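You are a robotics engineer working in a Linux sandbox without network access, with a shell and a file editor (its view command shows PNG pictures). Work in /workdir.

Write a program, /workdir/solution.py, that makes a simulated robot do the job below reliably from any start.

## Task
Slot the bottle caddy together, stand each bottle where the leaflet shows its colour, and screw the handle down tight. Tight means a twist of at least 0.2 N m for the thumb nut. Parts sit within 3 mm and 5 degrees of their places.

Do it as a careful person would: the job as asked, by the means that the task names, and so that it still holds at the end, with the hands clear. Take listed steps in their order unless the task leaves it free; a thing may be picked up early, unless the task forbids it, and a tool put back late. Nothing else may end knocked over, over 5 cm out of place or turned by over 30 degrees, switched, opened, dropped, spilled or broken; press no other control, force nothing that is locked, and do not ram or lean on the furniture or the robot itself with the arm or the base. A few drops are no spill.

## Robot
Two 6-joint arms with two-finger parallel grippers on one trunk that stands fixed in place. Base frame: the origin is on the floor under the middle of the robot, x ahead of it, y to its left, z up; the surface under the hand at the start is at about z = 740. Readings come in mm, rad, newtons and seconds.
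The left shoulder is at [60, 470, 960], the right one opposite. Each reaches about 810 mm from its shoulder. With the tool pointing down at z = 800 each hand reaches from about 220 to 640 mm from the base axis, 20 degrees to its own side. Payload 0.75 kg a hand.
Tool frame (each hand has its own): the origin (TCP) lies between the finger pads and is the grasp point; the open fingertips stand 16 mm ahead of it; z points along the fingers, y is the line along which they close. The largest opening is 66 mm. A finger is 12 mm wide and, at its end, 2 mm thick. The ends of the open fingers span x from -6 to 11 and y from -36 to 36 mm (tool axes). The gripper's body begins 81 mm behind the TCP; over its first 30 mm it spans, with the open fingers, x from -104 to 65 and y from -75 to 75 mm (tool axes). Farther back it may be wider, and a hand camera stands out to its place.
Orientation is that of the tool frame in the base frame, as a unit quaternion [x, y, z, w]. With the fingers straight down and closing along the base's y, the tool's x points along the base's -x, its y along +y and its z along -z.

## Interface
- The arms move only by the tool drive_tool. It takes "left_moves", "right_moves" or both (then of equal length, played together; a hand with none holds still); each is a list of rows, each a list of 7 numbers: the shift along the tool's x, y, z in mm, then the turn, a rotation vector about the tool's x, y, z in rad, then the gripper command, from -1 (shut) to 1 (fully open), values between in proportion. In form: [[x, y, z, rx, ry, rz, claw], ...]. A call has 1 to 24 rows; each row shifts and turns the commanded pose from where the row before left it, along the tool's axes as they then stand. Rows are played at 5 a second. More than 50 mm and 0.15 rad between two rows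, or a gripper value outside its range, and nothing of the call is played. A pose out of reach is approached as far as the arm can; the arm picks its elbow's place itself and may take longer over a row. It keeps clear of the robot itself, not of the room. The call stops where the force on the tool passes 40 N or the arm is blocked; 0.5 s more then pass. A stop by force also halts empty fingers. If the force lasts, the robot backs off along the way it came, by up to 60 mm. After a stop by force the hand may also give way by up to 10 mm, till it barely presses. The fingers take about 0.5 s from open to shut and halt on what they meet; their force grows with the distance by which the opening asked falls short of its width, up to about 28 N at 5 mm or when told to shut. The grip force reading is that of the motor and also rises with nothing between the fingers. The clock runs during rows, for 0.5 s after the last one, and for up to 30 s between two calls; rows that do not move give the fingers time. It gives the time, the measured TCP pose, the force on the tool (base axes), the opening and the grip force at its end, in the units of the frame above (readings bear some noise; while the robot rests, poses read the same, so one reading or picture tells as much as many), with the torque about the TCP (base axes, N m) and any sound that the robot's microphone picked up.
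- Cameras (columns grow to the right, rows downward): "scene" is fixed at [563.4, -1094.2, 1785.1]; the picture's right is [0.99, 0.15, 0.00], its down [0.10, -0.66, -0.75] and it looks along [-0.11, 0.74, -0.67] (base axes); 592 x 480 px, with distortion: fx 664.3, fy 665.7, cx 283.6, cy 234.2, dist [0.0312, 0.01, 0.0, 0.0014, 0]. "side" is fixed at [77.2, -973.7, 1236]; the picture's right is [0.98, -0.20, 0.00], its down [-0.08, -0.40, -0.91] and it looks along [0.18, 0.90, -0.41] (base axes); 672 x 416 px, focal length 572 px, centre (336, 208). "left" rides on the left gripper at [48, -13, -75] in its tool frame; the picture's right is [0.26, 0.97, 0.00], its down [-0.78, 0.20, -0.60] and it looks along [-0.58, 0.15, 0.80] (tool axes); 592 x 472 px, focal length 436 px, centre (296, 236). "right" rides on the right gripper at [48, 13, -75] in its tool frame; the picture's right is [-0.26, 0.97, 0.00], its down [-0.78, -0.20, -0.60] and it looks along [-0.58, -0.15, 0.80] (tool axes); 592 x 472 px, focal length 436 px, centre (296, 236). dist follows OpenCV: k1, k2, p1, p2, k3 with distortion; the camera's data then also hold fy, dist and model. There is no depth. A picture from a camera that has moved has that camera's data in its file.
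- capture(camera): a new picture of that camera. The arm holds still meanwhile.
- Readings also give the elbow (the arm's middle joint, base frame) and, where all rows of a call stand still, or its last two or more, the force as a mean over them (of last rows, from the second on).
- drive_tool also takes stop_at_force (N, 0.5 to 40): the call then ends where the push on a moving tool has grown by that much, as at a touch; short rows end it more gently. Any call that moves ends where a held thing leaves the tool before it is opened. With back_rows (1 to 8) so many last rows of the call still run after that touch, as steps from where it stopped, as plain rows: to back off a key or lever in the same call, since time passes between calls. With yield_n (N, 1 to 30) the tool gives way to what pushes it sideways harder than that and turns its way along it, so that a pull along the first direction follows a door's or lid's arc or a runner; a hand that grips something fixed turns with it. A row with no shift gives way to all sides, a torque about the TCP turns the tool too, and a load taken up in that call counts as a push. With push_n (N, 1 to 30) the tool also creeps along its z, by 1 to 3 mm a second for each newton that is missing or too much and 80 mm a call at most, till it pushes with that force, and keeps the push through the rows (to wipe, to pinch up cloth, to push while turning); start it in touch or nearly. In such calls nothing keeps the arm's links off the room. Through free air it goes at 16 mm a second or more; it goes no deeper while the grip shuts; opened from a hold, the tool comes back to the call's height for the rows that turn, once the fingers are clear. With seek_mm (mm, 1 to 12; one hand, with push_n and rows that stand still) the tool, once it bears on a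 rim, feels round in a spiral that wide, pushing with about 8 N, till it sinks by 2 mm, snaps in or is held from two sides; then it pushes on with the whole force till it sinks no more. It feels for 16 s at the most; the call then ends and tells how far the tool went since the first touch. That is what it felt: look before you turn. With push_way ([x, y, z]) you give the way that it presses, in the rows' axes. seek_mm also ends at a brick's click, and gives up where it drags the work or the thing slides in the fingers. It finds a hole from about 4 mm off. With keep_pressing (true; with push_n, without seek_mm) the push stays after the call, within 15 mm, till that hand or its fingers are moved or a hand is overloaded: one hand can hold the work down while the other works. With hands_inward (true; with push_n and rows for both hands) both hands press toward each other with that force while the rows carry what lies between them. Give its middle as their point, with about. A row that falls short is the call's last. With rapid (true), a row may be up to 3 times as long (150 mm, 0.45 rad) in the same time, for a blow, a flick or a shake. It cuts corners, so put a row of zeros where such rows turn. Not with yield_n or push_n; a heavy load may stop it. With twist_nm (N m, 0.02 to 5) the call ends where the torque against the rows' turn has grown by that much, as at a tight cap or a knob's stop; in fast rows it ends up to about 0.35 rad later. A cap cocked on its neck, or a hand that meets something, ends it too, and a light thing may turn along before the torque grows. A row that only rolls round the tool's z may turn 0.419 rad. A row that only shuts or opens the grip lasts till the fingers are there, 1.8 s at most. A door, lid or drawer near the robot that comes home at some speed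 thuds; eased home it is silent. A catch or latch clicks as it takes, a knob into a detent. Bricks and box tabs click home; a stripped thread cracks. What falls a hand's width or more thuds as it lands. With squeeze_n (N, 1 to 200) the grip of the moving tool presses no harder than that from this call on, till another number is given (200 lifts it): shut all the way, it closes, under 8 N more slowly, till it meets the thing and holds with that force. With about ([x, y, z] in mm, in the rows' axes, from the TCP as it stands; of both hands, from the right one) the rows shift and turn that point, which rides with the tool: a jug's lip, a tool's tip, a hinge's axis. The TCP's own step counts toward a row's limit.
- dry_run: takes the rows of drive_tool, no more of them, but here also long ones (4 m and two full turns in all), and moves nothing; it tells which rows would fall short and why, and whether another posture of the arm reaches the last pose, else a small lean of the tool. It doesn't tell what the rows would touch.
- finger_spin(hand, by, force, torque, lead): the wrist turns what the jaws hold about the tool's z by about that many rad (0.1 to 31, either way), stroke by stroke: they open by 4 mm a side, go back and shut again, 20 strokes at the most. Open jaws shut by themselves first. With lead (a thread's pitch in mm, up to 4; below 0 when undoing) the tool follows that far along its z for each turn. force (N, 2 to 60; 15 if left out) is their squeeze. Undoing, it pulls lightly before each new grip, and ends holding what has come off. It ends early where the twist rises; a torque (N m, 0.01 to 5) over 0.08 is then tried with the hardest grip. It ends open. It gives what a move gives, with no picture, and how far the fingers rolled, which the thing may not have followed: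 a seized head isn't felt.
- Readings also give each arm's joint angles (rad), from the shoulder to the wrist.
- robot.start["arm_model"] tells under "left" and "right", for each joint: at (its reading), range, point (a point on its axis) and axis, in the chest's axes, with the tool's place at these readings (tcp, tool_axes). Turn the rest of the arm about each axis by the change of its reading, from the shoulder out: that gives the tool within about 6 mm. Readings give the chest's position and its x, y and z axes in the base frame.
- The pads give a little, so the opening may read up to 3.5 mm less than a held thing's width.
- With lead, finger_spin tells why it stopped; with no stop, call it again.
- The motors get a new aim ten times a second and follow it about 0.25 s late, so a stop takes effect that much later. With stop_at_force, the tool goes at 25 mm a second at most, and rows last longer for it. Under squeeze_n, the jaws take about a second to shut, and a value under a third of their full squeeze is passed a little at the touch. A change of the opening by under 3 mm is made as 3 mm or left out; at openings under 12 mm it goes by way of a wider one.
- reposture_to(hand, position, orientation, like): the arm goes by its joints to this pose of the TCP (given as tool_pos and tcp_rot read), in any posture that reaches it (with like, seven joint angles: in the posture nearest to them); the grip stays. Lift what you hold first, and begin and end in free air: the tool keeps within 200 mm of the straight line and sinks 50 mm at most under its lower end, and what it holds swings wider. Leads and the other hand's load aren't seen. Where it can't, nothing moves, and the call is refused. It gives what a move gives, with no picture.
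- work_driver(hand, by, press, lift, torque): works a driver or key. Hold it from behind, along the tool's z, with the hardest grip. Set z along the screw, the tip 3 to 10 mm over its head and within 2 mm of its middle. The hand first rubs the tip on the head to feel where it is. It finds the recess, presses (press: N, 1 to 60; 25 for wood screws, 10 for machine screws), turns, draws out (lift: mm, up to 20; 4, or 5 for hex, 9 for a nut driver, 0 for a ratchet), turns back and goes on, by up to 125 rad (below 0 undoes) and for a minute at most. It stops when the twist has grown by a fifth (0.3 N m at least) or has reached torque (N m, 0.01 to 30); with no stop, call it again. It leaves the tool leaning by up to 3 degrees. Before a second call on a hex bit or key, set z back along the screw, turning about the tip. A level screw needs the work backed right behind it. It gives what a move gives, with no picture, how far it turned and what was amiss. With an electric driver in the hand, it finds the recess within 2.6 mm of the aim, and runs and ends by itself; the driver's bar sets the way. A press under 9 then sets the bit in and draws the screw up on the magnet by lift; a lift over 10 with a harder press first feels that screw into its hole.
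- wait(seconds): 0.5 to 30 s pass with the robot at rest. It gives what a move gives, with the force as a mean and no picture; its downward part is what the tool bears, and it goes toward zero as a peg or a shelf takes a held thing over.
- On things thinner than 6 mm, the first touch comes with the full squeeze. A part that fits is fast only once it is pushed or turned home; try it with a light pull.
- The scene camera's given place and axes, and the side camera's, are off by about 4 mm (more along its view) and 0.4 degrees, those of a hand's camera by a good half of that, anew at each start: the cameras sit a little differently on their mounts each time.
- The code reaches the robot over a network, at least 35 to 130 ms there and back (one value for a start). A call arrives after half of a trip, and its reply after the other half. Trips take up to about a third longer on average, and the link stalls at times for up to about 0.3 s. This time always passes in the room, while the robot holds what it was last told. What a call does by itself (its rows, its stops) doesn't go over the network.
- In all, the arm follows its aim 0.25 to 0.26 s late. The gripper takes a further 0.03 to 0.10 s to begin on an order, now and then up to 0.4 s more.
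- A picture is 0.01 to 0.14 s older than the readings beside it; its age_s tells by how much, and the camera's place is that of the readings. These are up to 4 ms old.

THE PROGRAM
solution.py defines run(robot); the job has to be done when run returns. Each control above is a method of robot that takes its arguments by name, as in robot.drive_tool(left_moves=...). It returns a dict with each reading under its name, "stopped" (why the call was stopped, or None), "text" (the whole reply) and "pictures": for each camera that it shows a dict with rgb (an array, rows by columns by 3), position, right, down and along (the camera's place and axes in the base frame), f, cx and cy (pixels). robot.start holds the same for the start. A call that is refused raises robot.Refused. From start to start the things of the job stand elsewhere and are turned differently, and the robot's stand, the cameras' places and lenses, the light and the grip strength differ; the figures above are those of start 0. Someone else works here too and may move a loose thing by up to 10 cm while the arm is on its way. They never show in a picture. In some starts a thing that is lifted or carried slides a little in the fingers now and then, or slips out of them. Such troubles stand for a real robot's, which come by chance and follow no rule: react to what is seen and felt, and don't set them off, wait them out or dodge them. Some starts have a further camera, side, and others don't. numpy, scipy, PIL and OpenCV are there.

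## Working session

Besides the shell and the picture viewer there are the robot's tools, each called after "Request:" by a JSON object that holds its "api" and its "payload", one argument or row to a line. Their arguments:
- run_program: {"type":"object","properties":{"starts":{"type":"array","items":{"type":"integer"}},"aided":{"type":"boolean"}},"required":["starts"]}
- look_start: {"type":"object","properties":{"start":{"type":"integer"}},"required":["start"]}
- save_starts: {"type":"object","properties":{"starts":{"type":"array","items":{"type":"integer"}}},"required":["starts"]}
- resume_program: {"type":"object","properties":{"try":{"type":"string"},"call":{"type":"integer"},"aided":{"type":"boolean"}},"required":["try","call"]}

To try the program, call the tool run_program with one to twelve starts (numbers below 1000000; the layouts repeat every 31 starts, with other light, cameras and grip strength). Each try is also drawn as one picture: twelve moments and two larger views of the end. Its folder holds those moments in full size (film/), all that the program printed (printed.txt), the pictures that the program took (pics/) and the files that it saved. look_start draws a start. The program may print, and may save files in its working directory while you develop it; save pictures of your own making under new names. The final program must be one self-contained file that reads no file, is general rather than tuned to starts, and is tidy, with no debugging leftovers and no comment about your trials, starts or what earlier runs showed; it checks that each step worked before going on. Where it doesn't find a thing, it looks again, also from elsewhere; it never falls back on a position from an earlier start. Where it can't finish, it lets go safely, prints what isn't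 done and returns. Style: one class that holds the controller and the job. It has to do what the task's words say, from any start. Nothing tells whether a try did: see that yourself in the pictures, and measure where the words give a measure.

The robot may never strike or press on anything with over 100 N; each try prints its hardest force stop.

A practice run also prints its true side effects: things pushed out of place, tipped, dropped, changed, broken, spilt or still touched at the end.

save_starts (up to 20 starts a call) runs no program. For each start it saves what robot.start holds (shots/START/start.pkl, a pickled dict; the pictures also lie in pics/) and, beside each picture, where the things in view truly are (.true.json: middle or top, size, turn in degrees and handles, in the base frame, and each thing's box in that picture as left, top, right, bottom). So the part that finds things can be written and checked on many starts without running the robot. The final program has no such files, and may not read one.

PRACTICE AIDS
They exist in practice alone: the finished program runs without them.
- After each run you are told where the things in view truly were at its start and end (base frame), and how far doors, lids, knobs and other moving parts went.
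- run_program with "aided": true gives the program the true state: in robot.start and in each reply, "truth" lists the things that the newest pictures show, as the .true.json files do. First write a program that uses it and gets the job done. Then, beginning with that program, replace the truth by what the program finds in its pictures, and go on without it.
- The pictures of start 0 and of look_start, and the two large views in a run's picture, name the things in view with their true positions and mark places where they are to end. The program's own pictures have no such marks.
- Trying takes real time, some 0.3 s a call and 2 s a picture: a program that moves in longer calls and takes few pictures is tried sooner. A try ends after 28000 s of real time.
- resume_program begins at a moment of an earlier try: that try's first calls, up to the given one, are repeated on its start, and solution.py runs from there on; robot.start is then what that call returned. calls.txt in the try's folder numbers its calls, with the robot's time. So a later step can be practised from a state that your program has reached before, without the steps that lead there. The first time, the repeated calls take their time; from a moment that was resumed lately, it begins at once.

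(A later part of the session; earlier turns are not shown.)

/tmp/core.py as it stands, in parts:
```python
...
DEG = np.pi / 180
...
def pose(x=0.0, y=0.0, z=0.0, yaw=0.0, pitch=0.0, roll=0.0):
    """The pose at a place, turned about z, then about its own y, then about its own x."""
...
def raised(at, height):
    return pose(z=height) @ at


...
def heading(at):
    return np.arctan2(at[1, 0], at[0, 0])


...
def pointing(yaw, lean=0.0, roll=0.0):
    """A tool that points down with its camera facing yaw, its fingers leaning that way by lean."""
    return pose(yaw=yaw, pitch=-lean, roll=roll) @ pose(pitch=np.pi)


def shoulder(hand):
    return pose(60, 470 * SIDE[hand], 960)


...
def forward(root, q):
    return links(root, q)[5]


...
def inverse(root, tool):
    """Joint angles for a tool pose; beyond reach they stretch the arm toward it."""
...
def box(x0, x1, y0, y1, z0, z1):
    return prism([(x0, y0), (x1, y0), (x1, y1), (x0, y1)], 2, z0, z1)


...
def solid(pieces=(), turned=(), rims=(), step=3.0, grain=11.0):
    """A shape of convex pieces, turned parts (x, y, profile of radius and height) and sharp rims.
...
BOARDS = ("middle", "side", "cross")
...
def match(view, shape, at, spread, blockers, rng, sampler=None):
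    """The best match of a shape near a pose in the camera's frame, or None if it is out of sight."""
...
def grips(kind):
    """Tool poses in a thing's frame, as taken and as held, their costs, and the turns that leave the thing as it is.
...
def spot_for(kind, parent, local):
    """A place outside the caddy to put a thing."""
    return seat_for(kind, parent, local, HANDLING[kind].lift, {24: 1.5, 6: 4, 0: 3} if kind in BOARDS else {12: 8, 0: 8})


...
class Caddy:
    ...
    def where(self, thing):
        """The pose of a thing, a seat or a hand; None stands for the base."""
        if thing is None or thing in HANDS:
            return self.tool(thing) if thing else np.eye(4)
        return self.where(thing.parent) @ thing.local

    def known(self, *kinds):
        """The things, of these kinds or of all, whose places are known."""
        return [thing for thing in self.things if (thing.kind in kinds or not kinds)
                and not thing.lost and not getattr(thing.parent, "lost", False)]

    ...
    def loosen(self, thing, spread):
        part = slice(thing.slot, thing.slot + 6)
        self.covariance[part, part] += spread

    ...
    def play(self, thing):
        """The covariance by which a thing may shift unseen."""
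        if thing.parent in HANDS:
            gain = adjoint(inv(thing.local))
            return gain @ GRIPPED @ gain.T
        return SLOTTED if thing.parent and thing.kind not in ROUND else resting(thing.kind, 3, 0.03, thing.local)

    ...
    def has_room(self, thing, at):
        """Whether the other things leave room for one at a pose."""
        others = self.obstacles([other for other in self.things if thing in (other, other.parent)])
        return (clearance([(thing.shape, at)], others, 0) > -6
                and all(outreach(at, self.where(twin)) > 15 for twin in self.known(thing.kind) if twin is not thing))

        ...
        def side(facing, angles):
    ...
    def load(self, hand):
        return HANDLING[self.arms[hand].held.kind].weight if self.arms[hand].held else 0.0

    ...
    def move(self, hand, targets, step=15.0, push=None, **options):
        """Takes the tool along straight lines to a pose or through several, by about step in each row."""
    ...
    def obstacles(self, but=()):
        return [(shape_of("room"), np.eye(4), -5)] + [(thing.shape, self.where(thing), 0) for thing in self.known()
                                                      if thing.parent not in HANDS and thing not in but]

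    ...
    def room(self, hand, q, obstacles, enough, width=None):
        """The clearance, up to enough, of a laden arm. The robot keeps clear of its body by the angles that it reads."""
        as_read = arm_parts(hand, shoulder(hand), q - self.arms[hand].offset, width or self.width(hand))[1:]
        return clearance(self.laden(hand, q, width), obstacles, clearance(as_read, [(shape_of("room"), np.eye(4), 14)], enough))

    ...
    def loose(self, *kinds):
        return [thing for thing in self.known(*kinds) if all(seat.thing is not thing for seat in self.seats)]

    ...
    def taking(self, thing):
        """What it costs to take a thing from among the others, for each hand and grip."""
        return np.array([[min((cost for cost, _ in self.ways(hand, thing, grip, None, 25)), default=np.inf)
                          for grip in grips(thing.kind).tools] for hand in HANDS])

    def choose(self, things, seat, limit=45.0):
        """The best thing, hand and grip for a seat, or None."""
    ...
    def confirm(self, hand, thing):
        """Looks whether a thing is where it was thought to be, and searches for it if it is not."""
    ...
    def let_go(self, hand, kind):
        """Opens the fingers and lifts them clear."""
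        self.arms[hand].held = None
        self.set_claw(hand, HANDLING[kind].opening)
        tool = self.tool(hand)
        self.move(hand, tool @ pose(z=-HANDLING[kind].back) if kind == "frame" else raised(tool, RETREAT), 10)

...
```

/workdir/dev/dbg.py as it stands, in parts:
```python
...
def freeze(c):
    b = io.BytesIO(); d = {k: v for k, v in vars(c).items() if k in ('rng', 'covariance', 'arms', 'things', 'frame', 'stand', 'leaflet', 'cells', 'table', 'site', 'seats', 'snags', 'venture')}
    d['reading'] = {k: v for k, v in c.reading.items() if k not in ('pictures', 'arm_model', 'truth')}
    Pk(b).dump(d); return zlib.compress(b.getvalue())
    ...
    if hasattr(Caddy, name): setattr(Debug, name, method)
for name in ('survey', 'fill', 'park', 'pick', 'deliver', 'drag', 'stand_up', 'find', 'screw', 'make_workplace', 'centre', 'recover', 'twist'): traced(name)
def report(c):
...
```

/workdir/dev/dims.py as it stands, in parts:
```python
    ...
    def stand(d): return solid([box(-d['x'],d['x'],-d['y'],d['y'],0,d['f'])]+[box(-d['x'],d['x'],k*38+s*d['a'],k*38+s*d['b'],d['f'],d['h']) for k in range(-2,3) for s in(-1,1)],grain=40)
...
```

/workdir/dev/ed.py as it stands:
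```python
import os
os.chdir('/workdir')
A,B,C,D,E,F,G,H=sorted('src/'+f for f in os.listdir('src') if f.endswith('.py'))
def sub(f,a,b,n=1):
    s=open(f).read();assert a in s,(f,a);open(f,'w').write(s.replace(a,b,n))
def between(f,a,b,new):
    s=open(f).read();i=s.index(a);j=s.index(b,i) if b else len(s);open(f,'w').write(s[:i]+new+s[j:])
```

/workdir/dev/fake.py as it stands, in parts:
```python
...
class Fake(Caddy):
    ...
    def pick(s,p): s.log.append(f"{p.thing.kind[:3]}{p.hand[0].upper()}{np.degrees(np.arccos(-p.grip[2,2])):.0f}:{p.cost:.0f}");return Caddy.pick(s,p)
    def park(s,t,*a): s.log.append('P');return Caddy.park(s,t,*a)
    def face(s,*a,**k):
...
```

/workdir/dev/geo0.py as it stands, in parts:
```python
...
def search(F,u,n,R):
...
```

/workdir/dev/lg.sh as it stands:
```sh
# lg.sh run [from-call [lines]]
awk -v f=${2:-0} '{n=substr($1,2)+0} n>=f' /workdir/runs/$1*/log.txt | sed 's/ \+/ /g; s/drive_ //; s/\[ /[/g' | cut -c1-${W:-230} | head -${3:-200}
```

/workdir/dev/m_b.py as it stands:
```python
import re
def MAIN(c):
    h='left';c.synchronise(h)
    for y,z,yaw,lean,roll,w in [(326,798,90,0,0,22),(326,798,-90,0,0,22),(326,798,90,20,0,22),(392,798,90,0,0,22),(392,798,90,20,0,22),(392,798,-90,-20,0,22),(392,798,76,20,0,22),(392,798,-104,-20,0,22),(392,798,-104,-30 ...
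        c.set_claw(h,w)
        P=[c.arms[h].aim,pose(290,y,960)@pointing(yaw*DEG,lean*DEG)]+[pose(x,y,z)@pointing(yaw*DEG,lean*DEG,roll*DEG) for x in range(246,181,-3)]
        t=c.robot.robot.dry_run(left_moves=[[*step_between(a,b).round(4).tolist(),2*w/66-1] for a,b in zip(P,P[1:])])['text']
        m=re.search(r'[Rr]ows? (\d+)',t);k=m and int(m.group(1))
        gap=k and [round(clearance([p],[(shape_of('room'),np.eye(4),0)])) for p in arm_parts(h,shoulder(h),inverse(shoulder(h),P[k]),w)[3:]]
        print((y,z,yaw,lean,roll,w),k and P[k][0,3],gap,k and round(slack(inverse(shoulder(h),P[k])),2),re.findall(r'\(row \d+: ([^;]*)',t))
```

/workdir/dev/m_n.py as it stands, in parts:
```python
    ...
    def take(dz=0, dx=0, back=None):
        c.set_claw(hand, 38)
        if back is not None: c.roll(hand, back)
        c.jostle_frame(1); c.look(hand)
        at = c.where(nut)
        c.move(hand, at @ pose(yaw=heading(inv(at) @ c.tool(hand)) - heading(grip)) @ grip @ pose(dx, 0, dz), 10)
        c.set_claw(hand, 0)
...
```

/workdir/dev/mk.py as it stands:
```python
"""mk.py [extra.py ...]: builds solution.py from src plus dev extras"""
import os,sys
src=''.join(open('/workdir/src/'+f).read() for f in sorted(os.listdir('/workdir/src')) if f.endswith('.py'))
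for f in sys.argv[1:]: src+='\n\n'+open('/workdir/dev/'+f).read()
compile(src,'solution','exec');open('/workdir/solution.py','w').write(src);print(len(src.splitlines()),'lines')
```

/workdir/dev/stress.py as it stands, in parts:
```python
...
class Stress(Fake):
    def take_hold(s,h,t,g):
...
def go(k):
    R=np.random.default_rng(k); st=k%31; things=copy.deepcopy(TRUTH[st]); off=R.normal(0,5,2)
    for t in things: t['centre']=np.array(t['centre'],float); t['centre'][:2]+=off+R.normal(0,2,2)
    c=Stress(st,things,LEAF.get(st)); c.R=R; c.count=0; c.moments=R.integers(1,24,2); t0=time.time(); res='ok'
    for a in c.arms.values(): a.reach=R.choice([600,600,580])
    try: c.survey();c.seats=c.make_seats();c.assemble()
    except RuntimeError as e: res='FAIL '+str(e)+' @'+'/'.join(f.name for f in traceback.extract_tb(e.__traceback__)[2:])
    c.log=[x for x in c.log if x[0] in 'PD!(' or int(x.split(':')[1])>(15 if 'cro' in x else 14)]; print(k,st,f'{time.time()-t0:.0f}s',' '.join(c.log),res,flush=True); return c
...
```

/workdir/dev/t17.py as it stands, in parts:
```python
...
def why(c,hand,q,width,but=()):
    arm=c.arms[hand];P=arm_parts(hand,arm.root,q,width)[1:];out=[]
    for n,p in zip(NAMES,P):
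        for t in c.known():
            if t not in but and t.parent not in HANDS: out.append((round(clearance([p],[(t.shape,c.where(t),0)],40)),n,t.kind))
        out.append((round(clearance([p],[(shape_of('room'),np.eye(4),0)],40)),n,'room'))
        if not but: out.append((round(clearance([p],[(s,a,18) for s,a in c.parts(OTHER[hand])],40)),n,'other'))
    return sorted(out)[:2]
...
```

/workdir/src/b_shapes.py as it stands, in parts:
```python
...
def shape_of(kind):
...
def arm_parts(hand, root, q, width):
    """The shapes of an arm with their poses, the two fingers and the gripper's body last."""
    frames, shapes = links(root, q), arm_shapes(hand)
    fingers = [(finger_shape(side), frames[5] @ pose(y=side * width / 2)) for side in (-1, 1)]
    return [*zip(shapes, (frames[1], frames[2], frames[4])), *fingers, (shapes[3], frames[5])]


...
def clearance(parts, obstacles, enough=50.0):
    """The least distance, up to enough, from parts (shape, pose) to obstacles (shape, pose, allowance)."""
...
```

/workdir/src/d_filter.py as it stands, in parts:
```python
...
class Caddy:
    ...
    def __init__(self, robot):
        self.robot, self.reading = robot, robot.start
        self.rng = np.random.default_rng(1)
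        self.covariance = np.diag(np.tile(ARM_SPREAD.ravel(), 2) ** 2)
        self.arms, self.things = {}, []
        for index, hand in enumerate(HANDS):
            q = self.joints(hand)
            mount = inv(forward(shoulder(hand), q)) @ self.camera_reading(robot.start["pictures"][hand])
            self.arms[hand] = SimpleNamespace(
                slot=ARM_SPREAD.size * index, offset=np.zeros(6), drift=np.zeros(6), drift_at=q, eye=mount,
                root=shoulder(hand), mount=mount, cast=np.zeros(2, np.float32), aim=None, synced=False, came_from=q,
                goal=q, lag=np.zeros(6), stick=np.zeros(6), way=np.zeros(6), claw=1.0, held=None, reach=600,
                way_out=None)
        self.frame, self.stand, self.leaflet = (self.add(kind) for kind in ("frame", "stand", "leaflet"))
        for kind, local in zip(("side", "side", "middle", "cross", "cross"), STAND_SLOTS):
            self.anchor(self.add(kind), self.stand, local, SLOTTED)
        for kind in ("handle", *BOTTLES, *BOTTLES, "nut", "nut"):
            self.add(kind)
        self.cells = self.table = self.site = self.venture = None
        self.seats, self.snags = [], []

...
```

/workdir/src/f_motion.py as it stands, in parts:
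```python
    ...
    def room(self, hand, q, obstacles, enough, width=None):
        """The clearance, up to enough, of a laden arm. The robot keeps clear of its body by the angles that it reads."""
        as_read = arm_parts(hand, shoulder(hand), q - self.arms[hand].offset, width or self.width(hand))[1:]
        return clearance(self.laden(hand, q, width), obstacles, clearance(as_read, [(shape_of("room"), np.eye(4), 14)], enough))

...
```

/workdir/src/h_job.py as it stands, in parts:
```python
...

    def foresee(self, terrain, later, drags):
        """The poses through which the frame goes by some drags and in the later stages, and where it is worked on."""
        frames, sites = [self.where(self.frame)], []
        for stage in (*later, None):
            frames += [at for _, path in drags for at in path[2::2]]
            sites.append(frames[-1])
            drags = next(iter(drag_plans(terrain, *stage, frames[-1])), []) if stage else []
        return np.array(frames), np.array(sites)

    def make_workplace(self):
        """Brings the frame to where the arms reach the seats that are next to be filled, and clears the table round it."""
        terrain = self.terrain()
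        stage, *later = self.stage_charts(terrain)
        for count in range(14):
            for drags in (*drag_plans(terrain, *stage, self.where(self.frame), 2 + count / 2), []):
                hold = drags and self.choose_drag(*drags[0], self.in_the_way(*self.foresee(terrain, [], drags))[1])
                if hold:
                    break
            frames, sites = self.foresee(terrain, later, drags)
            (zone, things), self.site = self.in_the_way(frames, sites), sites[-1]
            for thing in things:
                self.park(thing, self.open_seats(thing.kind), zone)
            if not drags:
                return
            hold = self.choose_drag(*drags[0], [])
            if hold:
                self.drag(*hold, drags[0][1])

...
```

```bash
cd /workdir/dev && cat > /tmp/s.py <<'E'
from stress import *
from t17 import why
print(sorted((round(min(t['centre'][0] for t in TRUTH[k] if 'side' in t['name'])),k) for k in range(31))[:8])
c=go(8); t=c.loose('side')[0]; h='left'; arm=c.arms[h]; out=[]
G=grips('side'); obs=c.obstacles([t])
for g,cost in zip(G.tools,G.costs):
    for k,turn in enumerate(G.turns):
        tool=c.where(t)@turn@g; st=[tool,tool@pose(z=-55),raised(tool,75)]; qs=[inverse(arm.root,x) for x in st]
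        out.append((-round(min(c.room(h,q,obs,25,18) for q in qs),1),round(min(map(slack,qs)),2),round(g[0,3]),round(np.degrees(np.arcsin(g[0,2]))),k,qs[0].round(2).tolist(),[why(c,h,q,18,[t])[0] for q in qs]))
for o in sorted(out,key=lambda o:(o[1]<0.01,o[0]))[:6]: print(o)
print()
for o in sorted(out,key=lambda o:-o[1])[:6]: print(o)
E
./py /tmp/s.py | cut -c1-300; grep -o "side board middle[^;]*" ../runs/*_start101/*.txt | head -2; python - <<'E'
import pickle
s=pickle.load(open('/workdir/shots/8/start.pkl','rb'))
print([j['range'] for j in s['arm_model']['left']['joints']] if 'joints' in s['arm_model']['left'] else s['arm_model']['left'].keys())
E
```

```text
[(204, 8), (227, 4), (233, 17), (233, 25), (246, 3), (256, 12), (273, 22), (279, 7)]
8 8 16s P P P P FAIL no hand can take the side to its place @fill
(14.1, 0.45, 77, -10, 0, [-1.04, 0.23, 2.3, 0.1, 0.78, 0.33], [(0, 'f-', 'room'), (16, 'f-', 'room'), (22, 'f-', 'room')])
(14.2, 0.58, 78, -20, 0, [-1.08, 0.33, 2.17, 0.15, 0.97, 0.26], [(0, 'f-', 'room'), (16, 'f-', 'room'), (21, 'f-', 'room')])
(14.6, 0.15, -75, 10, 1, [-1.04, 0.22, 2.3, 0.1, 0.78, -2.81], [(-1, 'f+', 'room'), (16, 'f+', 'room'), (21, 'f+', 'room')])
(14.6, 0.08, -75, 20, 1, [-1.08, 0.32, 2.18, 0.15, 0.97, -2.88], [(-1, 'f+', 'room'), (16, 'f+', 'room'), (21, 'f+', 'room')])
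(15.0, 0.33, 75, 0, 0, [-0.99, 0.14, 2.42, -0.0, 0.58, 0.46], [(-1, 'f-', 'room'), (16, 'f-', 'room'), (22, 'f-', 'room')])
(15.2, 0.67, 79, -28, 0, [-1.11, 0.41, 2.08, 0.17, 1.12, 0.23], [(-1, 'f-', 'room'), (15, 'f-', 'room'), (21, 'f-', 'room')])

(15.7, 0.7, 80, -34, 0, [-1.13, 0.48, 2.0, 0.19, 1.23, 0.21], [(-2, 'f-', 'room'), (14, 'f-', 'room'), (21, 'f-', 'room')])
(17.9, 0.67, 60, -34, 0, [-1.11, 0.44, 2.08, 0.2, 1.19, 0.21], [(-4, 'f-', 'room'), (12, 'f-', 'room'), (21, 'f-', 'room')])
(15.2, 0.67, 79, -28, 0, [-1.11, 0.41, 2.08, 0.17, 1.12, 0.23], [(-1, 'f-', 'room'), (15, 'f-', 'room'), (21, 'f-', 'room')])
(17.6, 0.64, 60, -40, 0, [-1.12, 0.51, 2.01, 0.21, 1.29, 0.19], [(-4, 'f-', 'room'), (10, 'f-', 'room'), (21, 'f-', 'room')])
(17.7, 0.6, 59, -28, 0, [-1.09, 0.37, 2.15, 0.19, 1.09, 0.23], [(-4, 'f-', 'room'), (14, 'f-', 'room'), (21, 'f-', 'room')])
(16.1, 0.6, 80, -40, 0, [-1.14, 0.55, 1.93, 0.2, 1.34, 0.19], [(-2, 'f-', 'room'), (13, 'f-', 'room'), (21, 'f-', 'room')])
dict_keys(['at', 'range', 'point', 'axis', 'slides', 'tcp', 'tool_axes'])
```

```bash
cd /workdir && ls shots/8/pics; ls -d runs/*_start8 runs/*_start39 runs/*_start101 2>/dev/null; grep -h -o "out of reach.*\|keeps\? clear.*\|itself.*" runs/*/log.txt | sed 's/[0-9.]\+/N/g' | sort | uniq -c | sort -rn | head -8 | cut -c1-330; python - <<'E'
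import cv2,glob
fs=sorted(glob.glob('/workdir/shots/8/pics/*scene.png')+glob.glob('/workdir/shots/8/pics/*side.png'))
im=cv2.imread(fs[0]); cv2.imwrite('/workdir/view/a.png',cv2.resize(im,None,fx=1.7,fy=1.7,interpolation=cv2.INTER_CUBIC))
E
```

```text
000_left.json
000_left.png
000_left.true.json
000_right.json
000_right.png
000_right.true.json
000_scene.json
000_scene.png
000_scene.true.json
000_side.json
000_side.png
000_side.true.json
runs/014_start8
runs/029_start8
runs/030_start8
runs/031_start101
     48 out of reach, approached as far as the arm can: row N (row N: the arm would meet the robot's body; short by N mm and N rad)
      1 out of reach, approached as far as the arm can: row N (row N: the arm is stretched; short by N mm and N rad)
```

View /workdir/view/a.png

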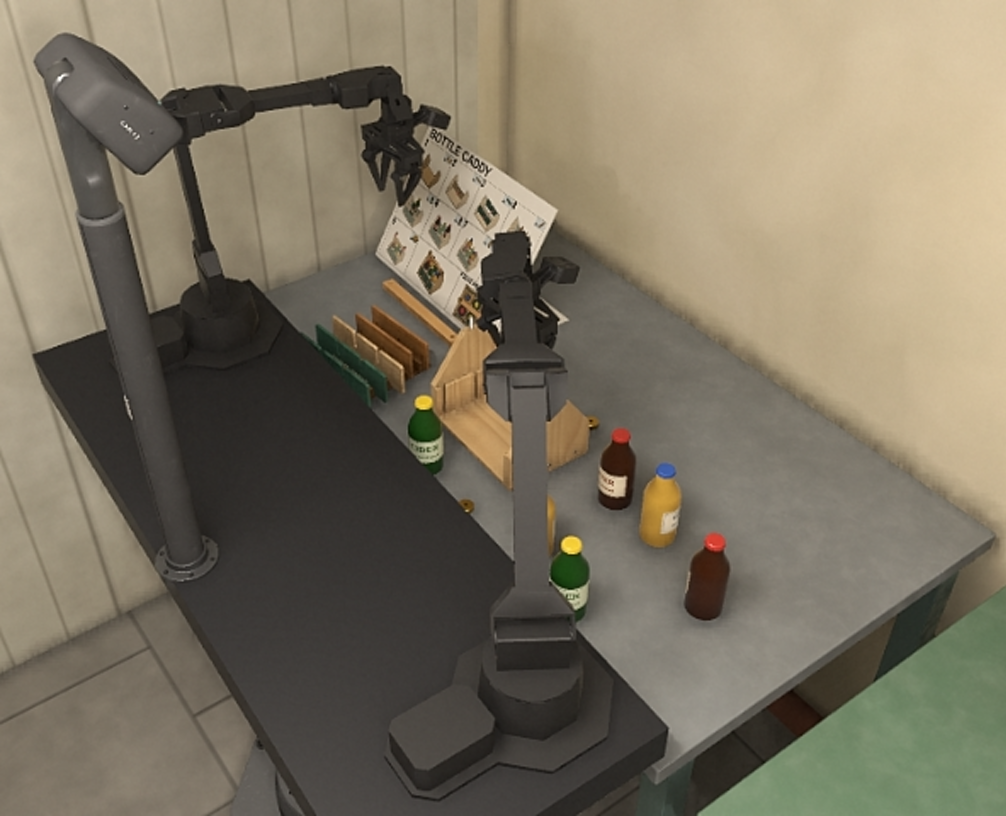

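```bash
cd /workdir && grep -c "robot's body" runs/*/log.txt | grep -v ":0"; for r in 029_start8 030_start8 031_start101; do grep -h "PICK side\|PICK nut\|RAISED" runs/$r/log.txt | head -8 | cut -c1-120; cat runs/$r/printed.txt | head -3 | cut -c1-100; done; grep -h "robot's body" runs/*/log.txt | sed 's/ \+/ /g' | sed 's/F .*short by/short/' | awk 'NR%4==0' | cut -c1-120
```

```text
runs/018_start4/log.txt:9
runs/033_start128/log.txt:39
left hand would fall short: row 9, 10, 11, 12, 13, 14, 15, 16, 17, 18, 19, 20, 21, 22, 23 (row 9: th
(326, 798, 90, 0, 22) 226.0 [50, 12, 36] 0.17 left hand would fall short: row 9, 10, 11, 12, 13, 14,
(326, 798, -90, 0, 22) 226.0 [12, 50, 34] 0.17 left hand would fall short: row 9, 10, 11, 12, 13, 14
(326, 798, 90, 0, 0, 22) 207.0 [43, -2, 33] 0.12 ["the arm would meet the robot's body"]
(326, 798, -90, 0, 0, 22) 207.0 [-2, 43, 34] 0.12 ["the arm would meet the robot's body"]
(326, 798, 90, 20, 0, 22) 210.0 [46, -1, 28] 0.22 ["the arm would meet the robot's body"]
[97] PICK side72 left lean28 cost8 at[240.2 328. ]
[129] PICK side66 left lean0 cost15 at[206.2 323.2]
[159] PICK nut144 right lean0 cost2 at[227.2 -71.1]
[516] PICK nut138 right lean30 cost5 at[521.8 -24.6]
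[535] PICK nut138 left lean0 cost6 at[343.9  28.5]
[616] PICK nut144 right lean0 cost3 at[ 341.5 -320.4]
calls 700 looks 265 cpu 149
[195] drive_ l 9 t344 [226.9 400.1 820.5] short 3.0 mm and 0.0 rad)
[215] drive_ l 9 t368 [227.8 398.9 818.1] short 9.0 mm and 0.0 rad)
[194] drive_ l 9 t324 [226.7 402.6 821.6] short 6.0 mm and 0.0 rad)
[217] drive_ l 9 t361 [241.1 452.5 830.6] short 7.0 mm and 0.0 rad)
[272] drive_ l 9 t469 [225.4 399.3 823.4] short 4.0 mm and 0.0 rad)
[295] drive_ l 9 t513 [238.7 447.3 811.8] short 7.0 mm and 0.0 rad)
[352] drive_ l 9 t623 [225.3 402.4 822.4] short 6.0 mm and 0.0 rad)
[375] drive_ l 9 t663 [240.4 452.1 831.1] short 7.0 mm and 0.0 rad)
[430] drive_ l 9 t773 [225.4 398.5 822.6] short 9.0 mm and 0.0 rad)
[453] drive_ l 9 t817 [238.1 448.1 810.5] short 7.0 mm and 0.0 rad)
[510] drive_ l 9 t928 [225.2 404. 822.9] short 8.0 mm and 0.0 rad)
[533] drive_ l 9 t969 [241.2 453.8 829. ] short 5.0 mm and 0.0 rad)
```

```bash
cd /workdir && ls dev/m_*.py | tr '\n' ' '; grep -l dry_run dev/m_*.py; wc -l runs/029_start8/printed.txt runs/030_start8/printed.txt; cut -c1-62 runs/030_start8/printed.txt | head -60; W=130 bash dev/lg.sh 031_start101 129 12
```

```text
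dev/m_b.py dev/m_n.py dev/m_p.py dev/m_q.py dev/m_res.py dev/m_survey.py dev/m_b.py
dev/m_p.py
  16 runs/029_start8/printed.txt
  17 runs/030_start8/printed.txt
  33 total
(326, 798, 90, 0, 0, 22) 207.0 [43, -2, 33] 0.12 ["the arm wou
(326, 798, -90, 0, 0, 22) 207.0 [-2, 43, 34] 0.12 ["the arm wo
(326, 798, 90, 20, 0, 22) 210.0 [46, -1, 28] 0.22 ["the arm wo
(392, 798, 90, 0, 0, 22) 228.0 [50, 12, 5] 0.05 ["the arm woul
(392, 798, 90, 20, 0, 22) 210.0 [46, -1, -3] 0.12 ["the arm wo
(392, 798, -90, -20, 0, 22) 210.0 [-2, 46, -1] 0.12 ["the arm 
(392, 798, 76, 20, 0, 22) 222.0 [50, 0, -4] 0.11 ["the arm wou
(392, 798, -104, -20, 0, 22) 222.0 [0, 50, -3] 0.11 ["the arm 
(392, 798, -104, -30, 0, 22) 228.0 [2, 50, -5] 0.18 ["the arm 
(326, 798, 90, 0, 10, 22) 201.0 [34, -1, 36] 0.19 ["the arm wo
(326, 798, 90, 0, -10, 22) 216.0 [46, -2, 19] 0.06 ["the arm w
(326, 798, -90, 0, 0, 12) 204.0 [0, 35, 31] 0.11 ["the arm wou
(326, 806, -90, 0, 0, 12) 201.0 [0, 32, 28] 0.11 ["the arm wou
(70, 759, -90, 0, 0, 48) 243.0 [14, 50, 0] 0.54 ["the arm woul
(70, 759, 0, 0, 0, 48) 231.0 [34, 34, -5] 0.55 ["the arm would
(70, 759, 0, -15, 0, 48) 186.0 [-1, -1, 1] 0.53 ["the arm woul
calls 4 looks 0 cpu 0
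[129] look#55 l fra67/41 sid74/70 mid88/56 bit79/50 nut66/85 | moved []
[129] deliver -> True
[129] misfit side h11 [0.8 0.4] tilt 0.4
[129] FILL side[321.5 38.1 751.2]
[129] PICK side66 left lean0 cost15 at[206.2 323.2]
[130] r 15 t226 [246.3 -443.3 1102.6] F [1.8 -0.3 0.9] Mz 0.02 w 65.9 
[131] l 11 t230 [350.4 104. 951.3] F [3.3 -3.9 -0.4] Mz 0.02 w 17.9 
[132] l 19 t234 [216.6 246.2 852.5] F [1.4 -2.3 -1.1] Mz 0.0 w 17.9 
[133] look#56 l sta70/82 sid87/85 | moved []
[134] l 9 t237 [215.9 246. 798.1] F [-0.6 -0.9 1.3] Mz 0.0 w 17.9 
[135] l 2 t238 [215.6 245.9 797.9] F [0.3 -0.1 0.9] Mz -0.04 w 4.9 
[136] l 11 t241 [216.6 244.8 873.6] F [0.4 0.8 -3.3] Mz 0.01 w 4.9 
```

```bash
cd /workdir/dev && cat m_p.py | head -30; grep -n "room" src_bak*/b_shapes.py -A2 | grep -v "^--" | cut -c1-170; cat > /tmp/s.py <<'E'
from off import *
import re
R=[(shape_of('room'),np.eye(4),0)]
def cl(h,q,w): return [round(clearance([p],R,60)) for p in arm_parts(h,shoulder(h),q,w)[1:]]
for l in open('/workdir/runs/030_start8/printed.txt'):
    m=re.match(r'(\(.*?\)) ([\d.]+)',l)
    if m:
        y,z,yaw,lean,roll,w=eval(m[1]); q=inverse(shoulder('left'),pose(float(m[2]),y,z)@pointing(yaw*DEG,lean*DEG,roll*DEG)); print(m[0],cl('left',q,w))
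def moves(r):
    f=open(r+'/moves.pkl','rb');o=[]
    while 1:
        try:o.append(pickle.load(f))
        except EOFError:return o
for run in ('033_start128','018_start4'):
  bad={int(l[1:].split(']')[0]):l.split('short by')[1][:7] for l in open(f'/workdir/runs/{run}/log.txt') if "robot's body" in l}
  try: M=moves('/workdir/runs/'+run)
  except: continue
  for m in [m for m in M if m['call'] in bad][:7]: print(run,m['call'],forward(shoulder('left'),m['q'])[:3,3].round(),m['q'],'read',cl('left',m['q'],18),'cmd',cl('left',m['cmd'][-1],18),bad[m['call']])
for run in sorted(glob.glob('/workdir/runs/03[1-9]*/moves.pkl')):
  M=[(min(cl(m['hand'],m['cmd'][-1],18)),m) for m in moves(run[:-10]) if m['ok'] and forward(shoulder(m['hand']),m['q'])[0,3]<260]
  d,m=min(M,key=lambda x:x[0])
  if d<20: print(run[14:-10],m['call'],forward(shoulder(m['hand']),m['q'])[:3,3].round(),'cmd',cl(m['hand'],m['cmd'][-1],18),'read',cl(m['hand'],m['q'],18))
E
./py /tmp/s.py
```

```text
import re
def GO(c):
    out=[];rng=np.random.default_rng(0)
    for k in range(420):
        h='left' if k%5 else 'right';s=SIDE[h];now=forward(shoulder(h),c.joints(h))
        x,y=rng.uniform(185,300),rng.uniform(-60,560);yaw=rng.uniform(-150,150)*DEG;lean=rng.choice([0,0,15,-15,30,-30])*DEG
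        top=pose(x,s*y,960)@pointing(yaw,lean)
        if min(slack(inverse(shoulder(h),raised(top,-d))) for d in (0,200))<.05: continue
        P=[now,top]+[raised(top,-10*i) for i in range(1,23)];claw=float(rng.choice([-.33,.45]))
        try: r=c.robot.robot.dry_run(**{h+'_moves':[[*step_between(a,b).round(4).tolist(),claw] for a,b in zip(P,P[1:])]})
        except Exception as e: print(repr(e)[:200]);continue
        out.append((h,top,claw,r['text']))
    pickle.dump(out,open('body.pkl','wb'))
    for o in out[:3]: print(o[3][:600])
MAIN=GO
src_bak1/b_shapes.py:154:    if kind == "room":
src_bak1/b_shapes.py-155-        housings = [box(-20, 148, side * 382, side * 558, 833, 995) for side in (-1, 1)]
src_bak1/b_shapes.py-156-        return solid([box(-200, 175, -800, 800, 500, 835), *housings], step=2000, grain=500)
src_bak2/b_shapes.py:154:    if kind == "room":
src_bak2/b_shapes.py-155-        housings = [box(-20, 148, side * 382, side * 558, 833, 995) for side in (-1, 1)]
src_bak2/b_shapes.py-156-        return solid([box(-200, 175, -800, 800, 500, 835), *housings], step=2000, grain=500)
src_bak3/b_shapes.py:155:    if kind == "room":
src_bak3/b_shapes.py-156-        housings = [box(-20, 148, side * 382, side * 558, 833, 995) for side in (-1, 1)]
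src_bak3/b_shapes.py-157-        return solid([box(-200, 175, -800, 800, 500, 835), *housings], step=2000, grain=500)
src_bak4/b_shapes.py:158:    if kind == "room":
src_bak4/b_shapes.py-159-        housings = [box(-20, 148, side * 382, side * 558, 833, 995) for side in (-1, 1)]
src_bak4/b_shapes.py-160-        return solid([box(-200, 175, -800, 800, 500, 835), *housings], step=2000, grain=500)
(326, 798, 90, 0, 0, 22) 207.0 [36, 39, 43, -2, 33]
(326, 798, -90, 0, 0, 22) 207.0 [36, 39, -2, 43, 34]
(326, 798, 90, 20, 0, 22) 210.0 [55, 60, 46, -1, 28]
(392, 798, 90, 0, 0, 22) 228.0 [34, 41, 60, 12, 5]
(392, 798, 90, 20, 0, 22) 210.0 [39, 30, 46, -1, -3]
(392, 798, -90, -20, 0, 22) 210.0 [39, 30, -2, 46, -1]
(392, 798, 76, 20, 0, 22) 222.0 [37, 26, 53, 0, -4]
(392, 798, -104, -20, 0, 22) 222.0 [37, 26, 0, 54, -3]
(392, 798, -104, -30, 0, 22) 228.0 [48, 42, 2, 58, -5]
(326, 798, 90, 0, 10, 22) 201.0 [54, 55, 34, -1, 36]
(326, 798, 90, 0, -10, 22) 216.0 [32, 30, 46, -2, 19]
(326, 798, -90, 0, 0, 12) 204.0 [36, 36, 0, 35, 31]
(326, 806, -90, 0, 0, 12) 201.0 [36, 36, 0, 32, 28]
(70, 759, -90, 0, 0, 48) 243.0 [60, 60, 14, 60, 0]
(70, 759, 0, 0, 0, 48) 231.0 [60, 60, 34, 34, -5]
(70, 759, 0, -15, 0, 48) 186.0 [60, 60, -1, -1, 1]
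018_start4 180 [227. 399. 819.] [-0.22 -0.15  2.7  -0.28  0.62  1.88] read [48, 58, 19, 58, 5] cmd [35, 54, 13, 57, 4]  8.0 mm
018_start4 185 [226. 399. 820.] [-0.22 -0.16  2.7  -0.28  0.63  1.88] read [49, 57, 19, 56, 4] cmd [35, 54, 13, 55, 3]  3.0 mm
018_start4 190 [227. 400. 820.] [-0.22 -0.15  2.7  -0.28  0.63  1.87] read [49, 58, 19, 58, 5] cmd [35, 55, 13, 56, 4]  3.0 mm
018_start4 195 [227. 400. 821.] [-0.21 -0.15  2.7  -0.28  0.63  1.89] read [49, 58, 19, 58, 5] cmd [36, 55, 13, 56, 4]  3.0 mm
018_start4 200 [227. 400. 821.] [-0.22 -0.15  2.7  -0.28  0.63  1.88] read [49, 58, 19, 58, 5] cmd [36, 54, 13, 56, 4]  3.0 mm
018_start4 205 [227. 399. 819.] [-0.22 -0.14  2.7  -0.28  0.62  1.87] read [47, 58, 19, 58, 5] cmd [36, 55, 13, 56, 4]  9.0 mm
018_start4 210 [227. 399. 818.] [-0.22 -0.14  2.7  -0.28  0.62  1.88] read [47, 59, 19, 58, 6] cmd [36, 55, 13, 56, 4]  8.0 mm
031_start101 134 [216. 246. 798.] cmd [60, 60, 49, 4, 32] read [60, 60, 48, 3, 32]
031_start96 207 [251. 298. 771.] cmd [51, 60, 60, 37, 19] read [51, 60, 60, 38, 19]Traceback (most recent call last):
  File "/tmp/s.py", line 21, in <module>
    d,m=min(M,key=lambda x:x[0])
        ~~~^^^^^^^^^^^^^^^^^^^^^
ValueError: min() iterable argument is empty
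```

```bash
cd /workdir/dev && f=$(find /workdir -name body.pkl | head -1); echo $f; cat > /tmp/s.py <<E
from off import *
import re
D=pickle.load(open('$f','rb'))
S=lambda *p:[(solid(list(p),step=2000,grain=500),np.eye(4),0)]
deck=S(box(-200,175,-800,800,500,835)); hous=S(*[box(-20,148,s*382,s*558,833,995) for s in (-1,1)])
rows=[]
for h,top,claw,text in D:
    m=re.search(r"row (\d+): the arm would meet",text)
    if not m or int(m[1])<3: continue
    k=int(m[1]); sh=re.search(r'short by ([\d.]+)',text); w=(claw+1)*33
    tool=raised(top,-10*(k-1)+float(sh[1])); q=inverse(shoulder(h),tool); P=arm_parts(h,shoulder(h),q,w)[1:]
    a=[clearance([p],deck,60) for p in P]; b=[clearance([p],hous,60) for p in P]
    rows.append((round(min(a+b)),('deck' if min(a)<min(b) else 'hous')+' '+['fore','wrist','f','f','body'][np.argmin(a+b)%5]+str(round(w)),tool[:3,3].round().tolist(),round(heading(tool)/DEG)))
for k in sorted(set(r[1] for r in rows)): print(k,sorted(r[0] for r in rows if r[1]==k))
print(sorted(rows)[-12:])
E
./py /tmp/s.py
```

```text
/workdir/dev/body.pklTraceback (most recent call last):
  File "/tmp/s.py", line 8, in <module>
    m=re.search(r"row (\d+): the arm would meet",text)
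    return _compile(pattern, flags).search(string)
           ~~~~~~~~~~~~~~~~~~~~~~~~~~~~~~~^^^^^^^^
TypeError: expected string or bytes-like object, got 'NoneType'
```

```bash
cd /workdir/dev && sed -i 's/,text)$/,text or "")/' /tmp/s.py && ./py /tmp/s.py
```

```text
Traceback (most recent call last):
  File "/tmp/s.py", line 8, in <module>
    m=re.search(r"row (\d+): the arm would meet",text or "")
TypeError: expected string or bytes-like object, got 'int'
```

```bash
cd /workdir/dev && python -c "
import pickle,numpy as np
np.set_printoptions(precision=2,suppress=True)
D=pickle.load(open('body.pkl','rb'));print(len(D),[d[3] for d in D[:60]],D[0])"; ls -la body.pkl m_p.py m_b.py m_q.py; cat m_q.py | head -30
```

```text
231 [None, None, 850, None, None, 840, 760, 830, 850, 780, None, None, None, None, None, None, 850, None, 830, None, 890, 850, 800, 770, 800, None, None, None, 860, None, 760, None, None, 910, 800, None, 820, None, 800, None, None, 850, None, None, None, None, 850, 770, None, None, None, 810, None, None, 790, 850, 750, None, None, None] ('left', array([[ -0.73,  -0.53,  -0.42, 278.53],
       [ -0.46,   0.85,  -0.26, 505.91],
       [  0.5 ,   0.  ,  -0.87, 960.  ],
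       [  0.  ,   0.  ,   0.  ,   1.  ]]), 0.45, None)
-rw-r--r-- 1 agent agent 40742 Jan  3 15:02 body.pkl
-rw-r--r-- 1 agent agent  1068 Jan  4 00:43 m_b.py
-rw-r--r-- 1 agent agent   846 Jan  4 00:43 m_p.py
-rw-r--r-- 1 agent agent   867 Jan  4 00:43 m_q.py
TAILS = ((4,), (2, 1, .5), (2, 1, .5, .3, .2, .1), (2, 1) + (.5,) * 8, (1.5,) * 6)
def MAIN(c):
    h = 'left'; c.rest('right'); a = c.arms[h]; out = []; rng = np.random.default_rng(0)
    base = pose(330, 100, 1020) @ pointing(-0.6, 0.3); c.travel(h, base)
    for k in range(100):
        way = (-1) ** k; tail = TAILS[k // 2 % 5]
        target = pose(*way * (np.array([14, 8, -14]) + rng.uniform(-3, 3, 3))) @ base @ step_pose(np.r_[0, 0, 0, way * rng.uniform(.01, .02, 3)])
        first = a.aim; L = norm((target - first)[:3, 3]); rest = L - sum(tail); n = int(rest / 8) + 1
        marks = np.cumsum([rest / n] * n + list(tail)) / L
        c.drive(h, [blend(first, target, m) for m in marks] + [target])
        out.append((k // 2 % 5, way, inverse(shoulder(h), first), inverse(shoulder(h), a.aim), c.joints(h)))
    pickle.dump(out, open('steps.pkl', 'wb'))
```

```bash
cd /workdir/dev && cat > /tmp/s.py <<'E'
from off import *
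D=pickle.load(open('body.pkl','rb'))
S=lambda *p:[(solid(list(p),step=2000,grain=500),np.eye(4),0)]
deck=S(box(-200,175,-800,800,500,835)); hous=S(*[box(-20,148,s*382,s*558,833,995) for s in (-1,1)])
rows=[]
for h,top,claw,z in D:
    if z is None: continue
    w=(claw+1)*33
    tool=raised(top,z-960); q=inverse(shoulder(h),tool); P=arm_parts(h,shoulder(h),q,w)[1:]
    a=[clearance([p],deck,60) for p in P]; b=[clearance([p],hous,60) for p in P]
    rows.append((round(min(a+b)),('deck' if min(a)<min(b) else 'hous')+' '+['fore','wrist','f','f','body'][np.argmin(a+b)%5]+str(round(w)),tool[:3,3].round().tolist(),round(heading(tool)/DEG),round(q[2],2)))
for k in sorted(set(r[1] for r in rows)): print(k,sorted(r[0] for r in rows if r[1]==k))
print(sorted(rows)[-12:])
E
./py /tmp/s.py
```

```text
deck body22 [-7, -4, 0, 1, 1, 1, 3, 6, 11, 11]
deck body48 [-7, -4, -4, -1, 1, 1, 1, 3, 3, 4, 6, 9]
deck f22 [2, 3, 3, 3, 4, 5, 7, 7, 8, 9, 9, 9, 10, 11, 12, 13, 14, 14, 15, 15, 16, 16, 16, 19]
deck f48 [-3, -1, -1, -1, -1, -1, -1, 0, 0, 0, 0, 0, 0, 0, 1, 2, 2, 2, 3, 3, 3, 3, 4, 4, 4, 4, 5, 5, 5, 5, 5, 6, 6, 6, 6, 7, 7, 8]
hous body22 [-3, 3, 7, 14, 16]
hous body48 [3, 9, 12]
[(12, 'hous body48', [190.0, 450.0, 890.0], 155, 2.48), (13, 'deck f22', [220.0, 83.0, 800.0], -135, 1.88), (14, 'deck f22', [220.0, 288.0, 820.0], -91, 2.49), (14, 'deck f22', [237.0, 265.0, 790.0], 68, 2.41), (14, 'hous body22', [193.0, 479.0, 910.0], -140, 2.47), (15, 'deck f22', [210.0, 161.0, 850.0], 97, 2.45), (15, 'deck f22', [225.0, 557.0, 800.0], 125, 2.66), (16, 'deck f22', [211.0, 285.0, 850.0], -98, 2.58), (16, 'deck f22', [215.0, -93.0, 840.0], -98, 1.35), (16, 'deck f22', [216.0, -376.0, 800.0], -47, 2.57), (16, 'hous body22', [256.0, -557.0, 780.0], -45, 2.61), (19, 'deck f22', [238.0, -255.0, 800.0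], -93, 2.64)]
```

```bash
cd /workdir/dev && cat > /tmp/e.py <<'E'
from ed import *
sub(B,'box(-20, 148, side * 382, side * 558, 833, 995)','box(-20, 154, side * 376, side * 564, 833, 995)')
sub(F,'[(shape_of("room"), np.eye(4), 14)]','[(shape_of("room"), np.eye(4), 5)]')
sub(H,'''    def foresee(self, terrain, later, drags):''','''    def draw_out_stand(self):
        """Slides the stand a little away from the robot by one board, where another is too near the robot to take."""
        boards = [thing for thing in self.known(*BOARDS) if thing.parent is self.stand]
        nearest = min(boards, key=lambda thing: self.where(thing)[0, 3], default=None)
        way = min(235 - self.where(nearest)[0, 3], 30)
        if (not boards or way < 5 or self.taking(nearest).min() < 10
                or not self.has_room(self.stand, pose(way + 15) @ self.where(self.stand))):
            return
        plans = [self.choose([thing], spot_for(thing.kind, None, pose(way) @ self.where(thing))) for thing in boards]
        plan = min(filter(None, plans), key=lambda plan: plan.cost, default=None)
        if plan and self.take_hold(plan.hand, plan.thing, plan.grip):
            before = self.tool(plan.hand)
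            self.move(plan.hand, pose(way) @ before, 5, np.zeros(3))
            self.stand.local = pose(*(self.tool(plan.hand) - before)[:2, 3]) @ self.stand.local
            self.loosen(self.stand, self.play(self.stand))
            self.let_go(plan.hand, plan.thing.kind)
            self.confirm(plan.hand, self.stand)

    def foresee(self, terrain, later, drags):''')
sub(H,'''        terrain = self.terrain()
        stage, *later''','''        self.draw_out_stand()
        terrain = self.terrain()
        stage, *later''')
E
./py /tmp/e.py; sed -i "s/'make_workplace', 'centre', 'recover', 'twist'): traced/'make_workplace', 'centre', 'recover', 'twist', 'draw_out_stand'): traced/" dbg.py; sed -i 's/^    def park(s,t,\*a)/    def draw_out_stand(s):\n        x=s.stand.local[0,3];Caddy.draw_out_stand(s)\n        if s.stand.local[0,3]!=x: s.log.append(f"!S{s.stand.local[0,3]-x:.0f}")\n&/' fake.py; (./py stress.py "[8,4,17,25]" > /tmp/a.txt 2>&1 &); ./py stress.py "[39,35,48,56,70]"; cat /tmp/a.txt
```

```text
39 8 38s !S30 P P P P DR(413,63,101) DR(379,27,85) DL(351,-64,98) !Mnut(647,308) P ok
35 4 37s P P P sidL0:17 DL(342,99,121) DR(318,59,104) DR(310,-40,94) !Mgin(441,-84) P ok
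48 17 37s P P P !Mbit(451,-203) P P DL(467,116,119) DR(384,38,80) DL(331,-60,103) !Mgin(543,-399) ok
56 25 35s P P P !Mcid(338,-88) P DR(411,53,155) DR(341,-20,113) P ok
70 8 37s !S29 P !Mbit(428,-140) P P DL(362,-80,111) P ok
8 8 38s !S30 P P !Mgin(338,-227) P DL(355,-54,105) P !Mnut(547,177) ok
4 4 38s P P !Mgin(412,-92) P DL(400,126,97) sidL0:31 P DR(347,-31,78) DL(330,-41,84) P ok
17 17 36s P P P P P DL(478,118,115) DR(395,36,77) DL(338,-65,99) !Mbit(392,-270) ok
25 25 36s P !Mcid(396,-216) P P P P DR(412,45,155) DR(342,-28,113) !Mbit(615,-287) P ok
```

```bash
cd /workdir/dev && cat > /tmp/e.py <<'E'
from ed import *
between(H,'    def draw_out_stand(self):','    def foresee(self','''    def draw_out_stand(self):
        """Slides the stand a little away from the robot, by one of its boards, if another is too near to be taken."""
        at, boards = self.where(self.stand), [thing for thing in self.known(*BOARDS) if thing.parent is self.stand]
        way = np.clip([245 - self.where(thing)[0, 3] for thing in boards], 0, 30).max(initial=0)
        if way < 15 or self.stand.home or not self.has_room(self.stand, pose(way + 15) @ at):
            return
        plans = [self.choose([thing], spot_for(thing.kind, None, pose(way) @ self.where(thing))) for thing in boards]
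        plan = min(filter(None, plans), key=lambda plan: plan.cost + abs(plan.thing.local[1, 3]) / 20, default=None)
        if plan and self.take_hold(plan.hand, plan.thing, plan.grip):
            before, self.stand.home = self.tool(plan.hand), spot_for("frame", None, at)
            self.move(plan.hand, pose(way) @ before, 5, np.zeros(3))
            self.stand.local = pose(*(self.tool(plan.hand) - before)[:2, 3]) @ self.stand.local
            self.loosen(self.stand, self.play(self.stand))
            self.let_go(plan.hand, plan.thing.kind)
            self.confirm(plan.hand, self.stand)

''')
sub(H,'way < 15 or self.stand.home or','way < 15 or self.stand_moved or')
sub(H,'before, self.stand.home = self.tool(plan.hand), spot_for("frame", None, at)','before, self.stand_moved = self.tool(plan.hand), True')
sub(D,'self.seats, self.snags = [], []','self.seats, self.snags, self.stand_moved = [], [], False')
E
./py /tmp/e.py; sed -i "s/'snags', 'venture')/'snags', 'venture', 'stand_moved')/" dbg.py; (./py stress.py "[8,4]" > /tmp/a.txt 2>&1 &); ./py stress.py "[39,35]"; sleep 3; cat /tmp/a.txt; cd ..; python dev/mk.py dbg.py; echo $((225%31)) $((221%31)) $((216%31))
```

```text
39 8 37s !S30 P P P P DR(413,63,101) DR(379,27,85) DL(351,-64,98) !Mnut(647,308) P ok
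35 4 39s !S22 P P P P DL(392,104,64) DL(337,120,89) P P DL(335,-60,88) !Mcid(499,-331) ok
8 8 37s !S30 P P !Mgin(338,-227) P DL(355,-54,105) P !Mnut(547,177) ok
4 4 39s !S24 P !Mbit(331,-282) P P DL(400,126,97) P DR(347,-31,78) DL(330,-41,84) P ok
2310 lines
8 4 30
```

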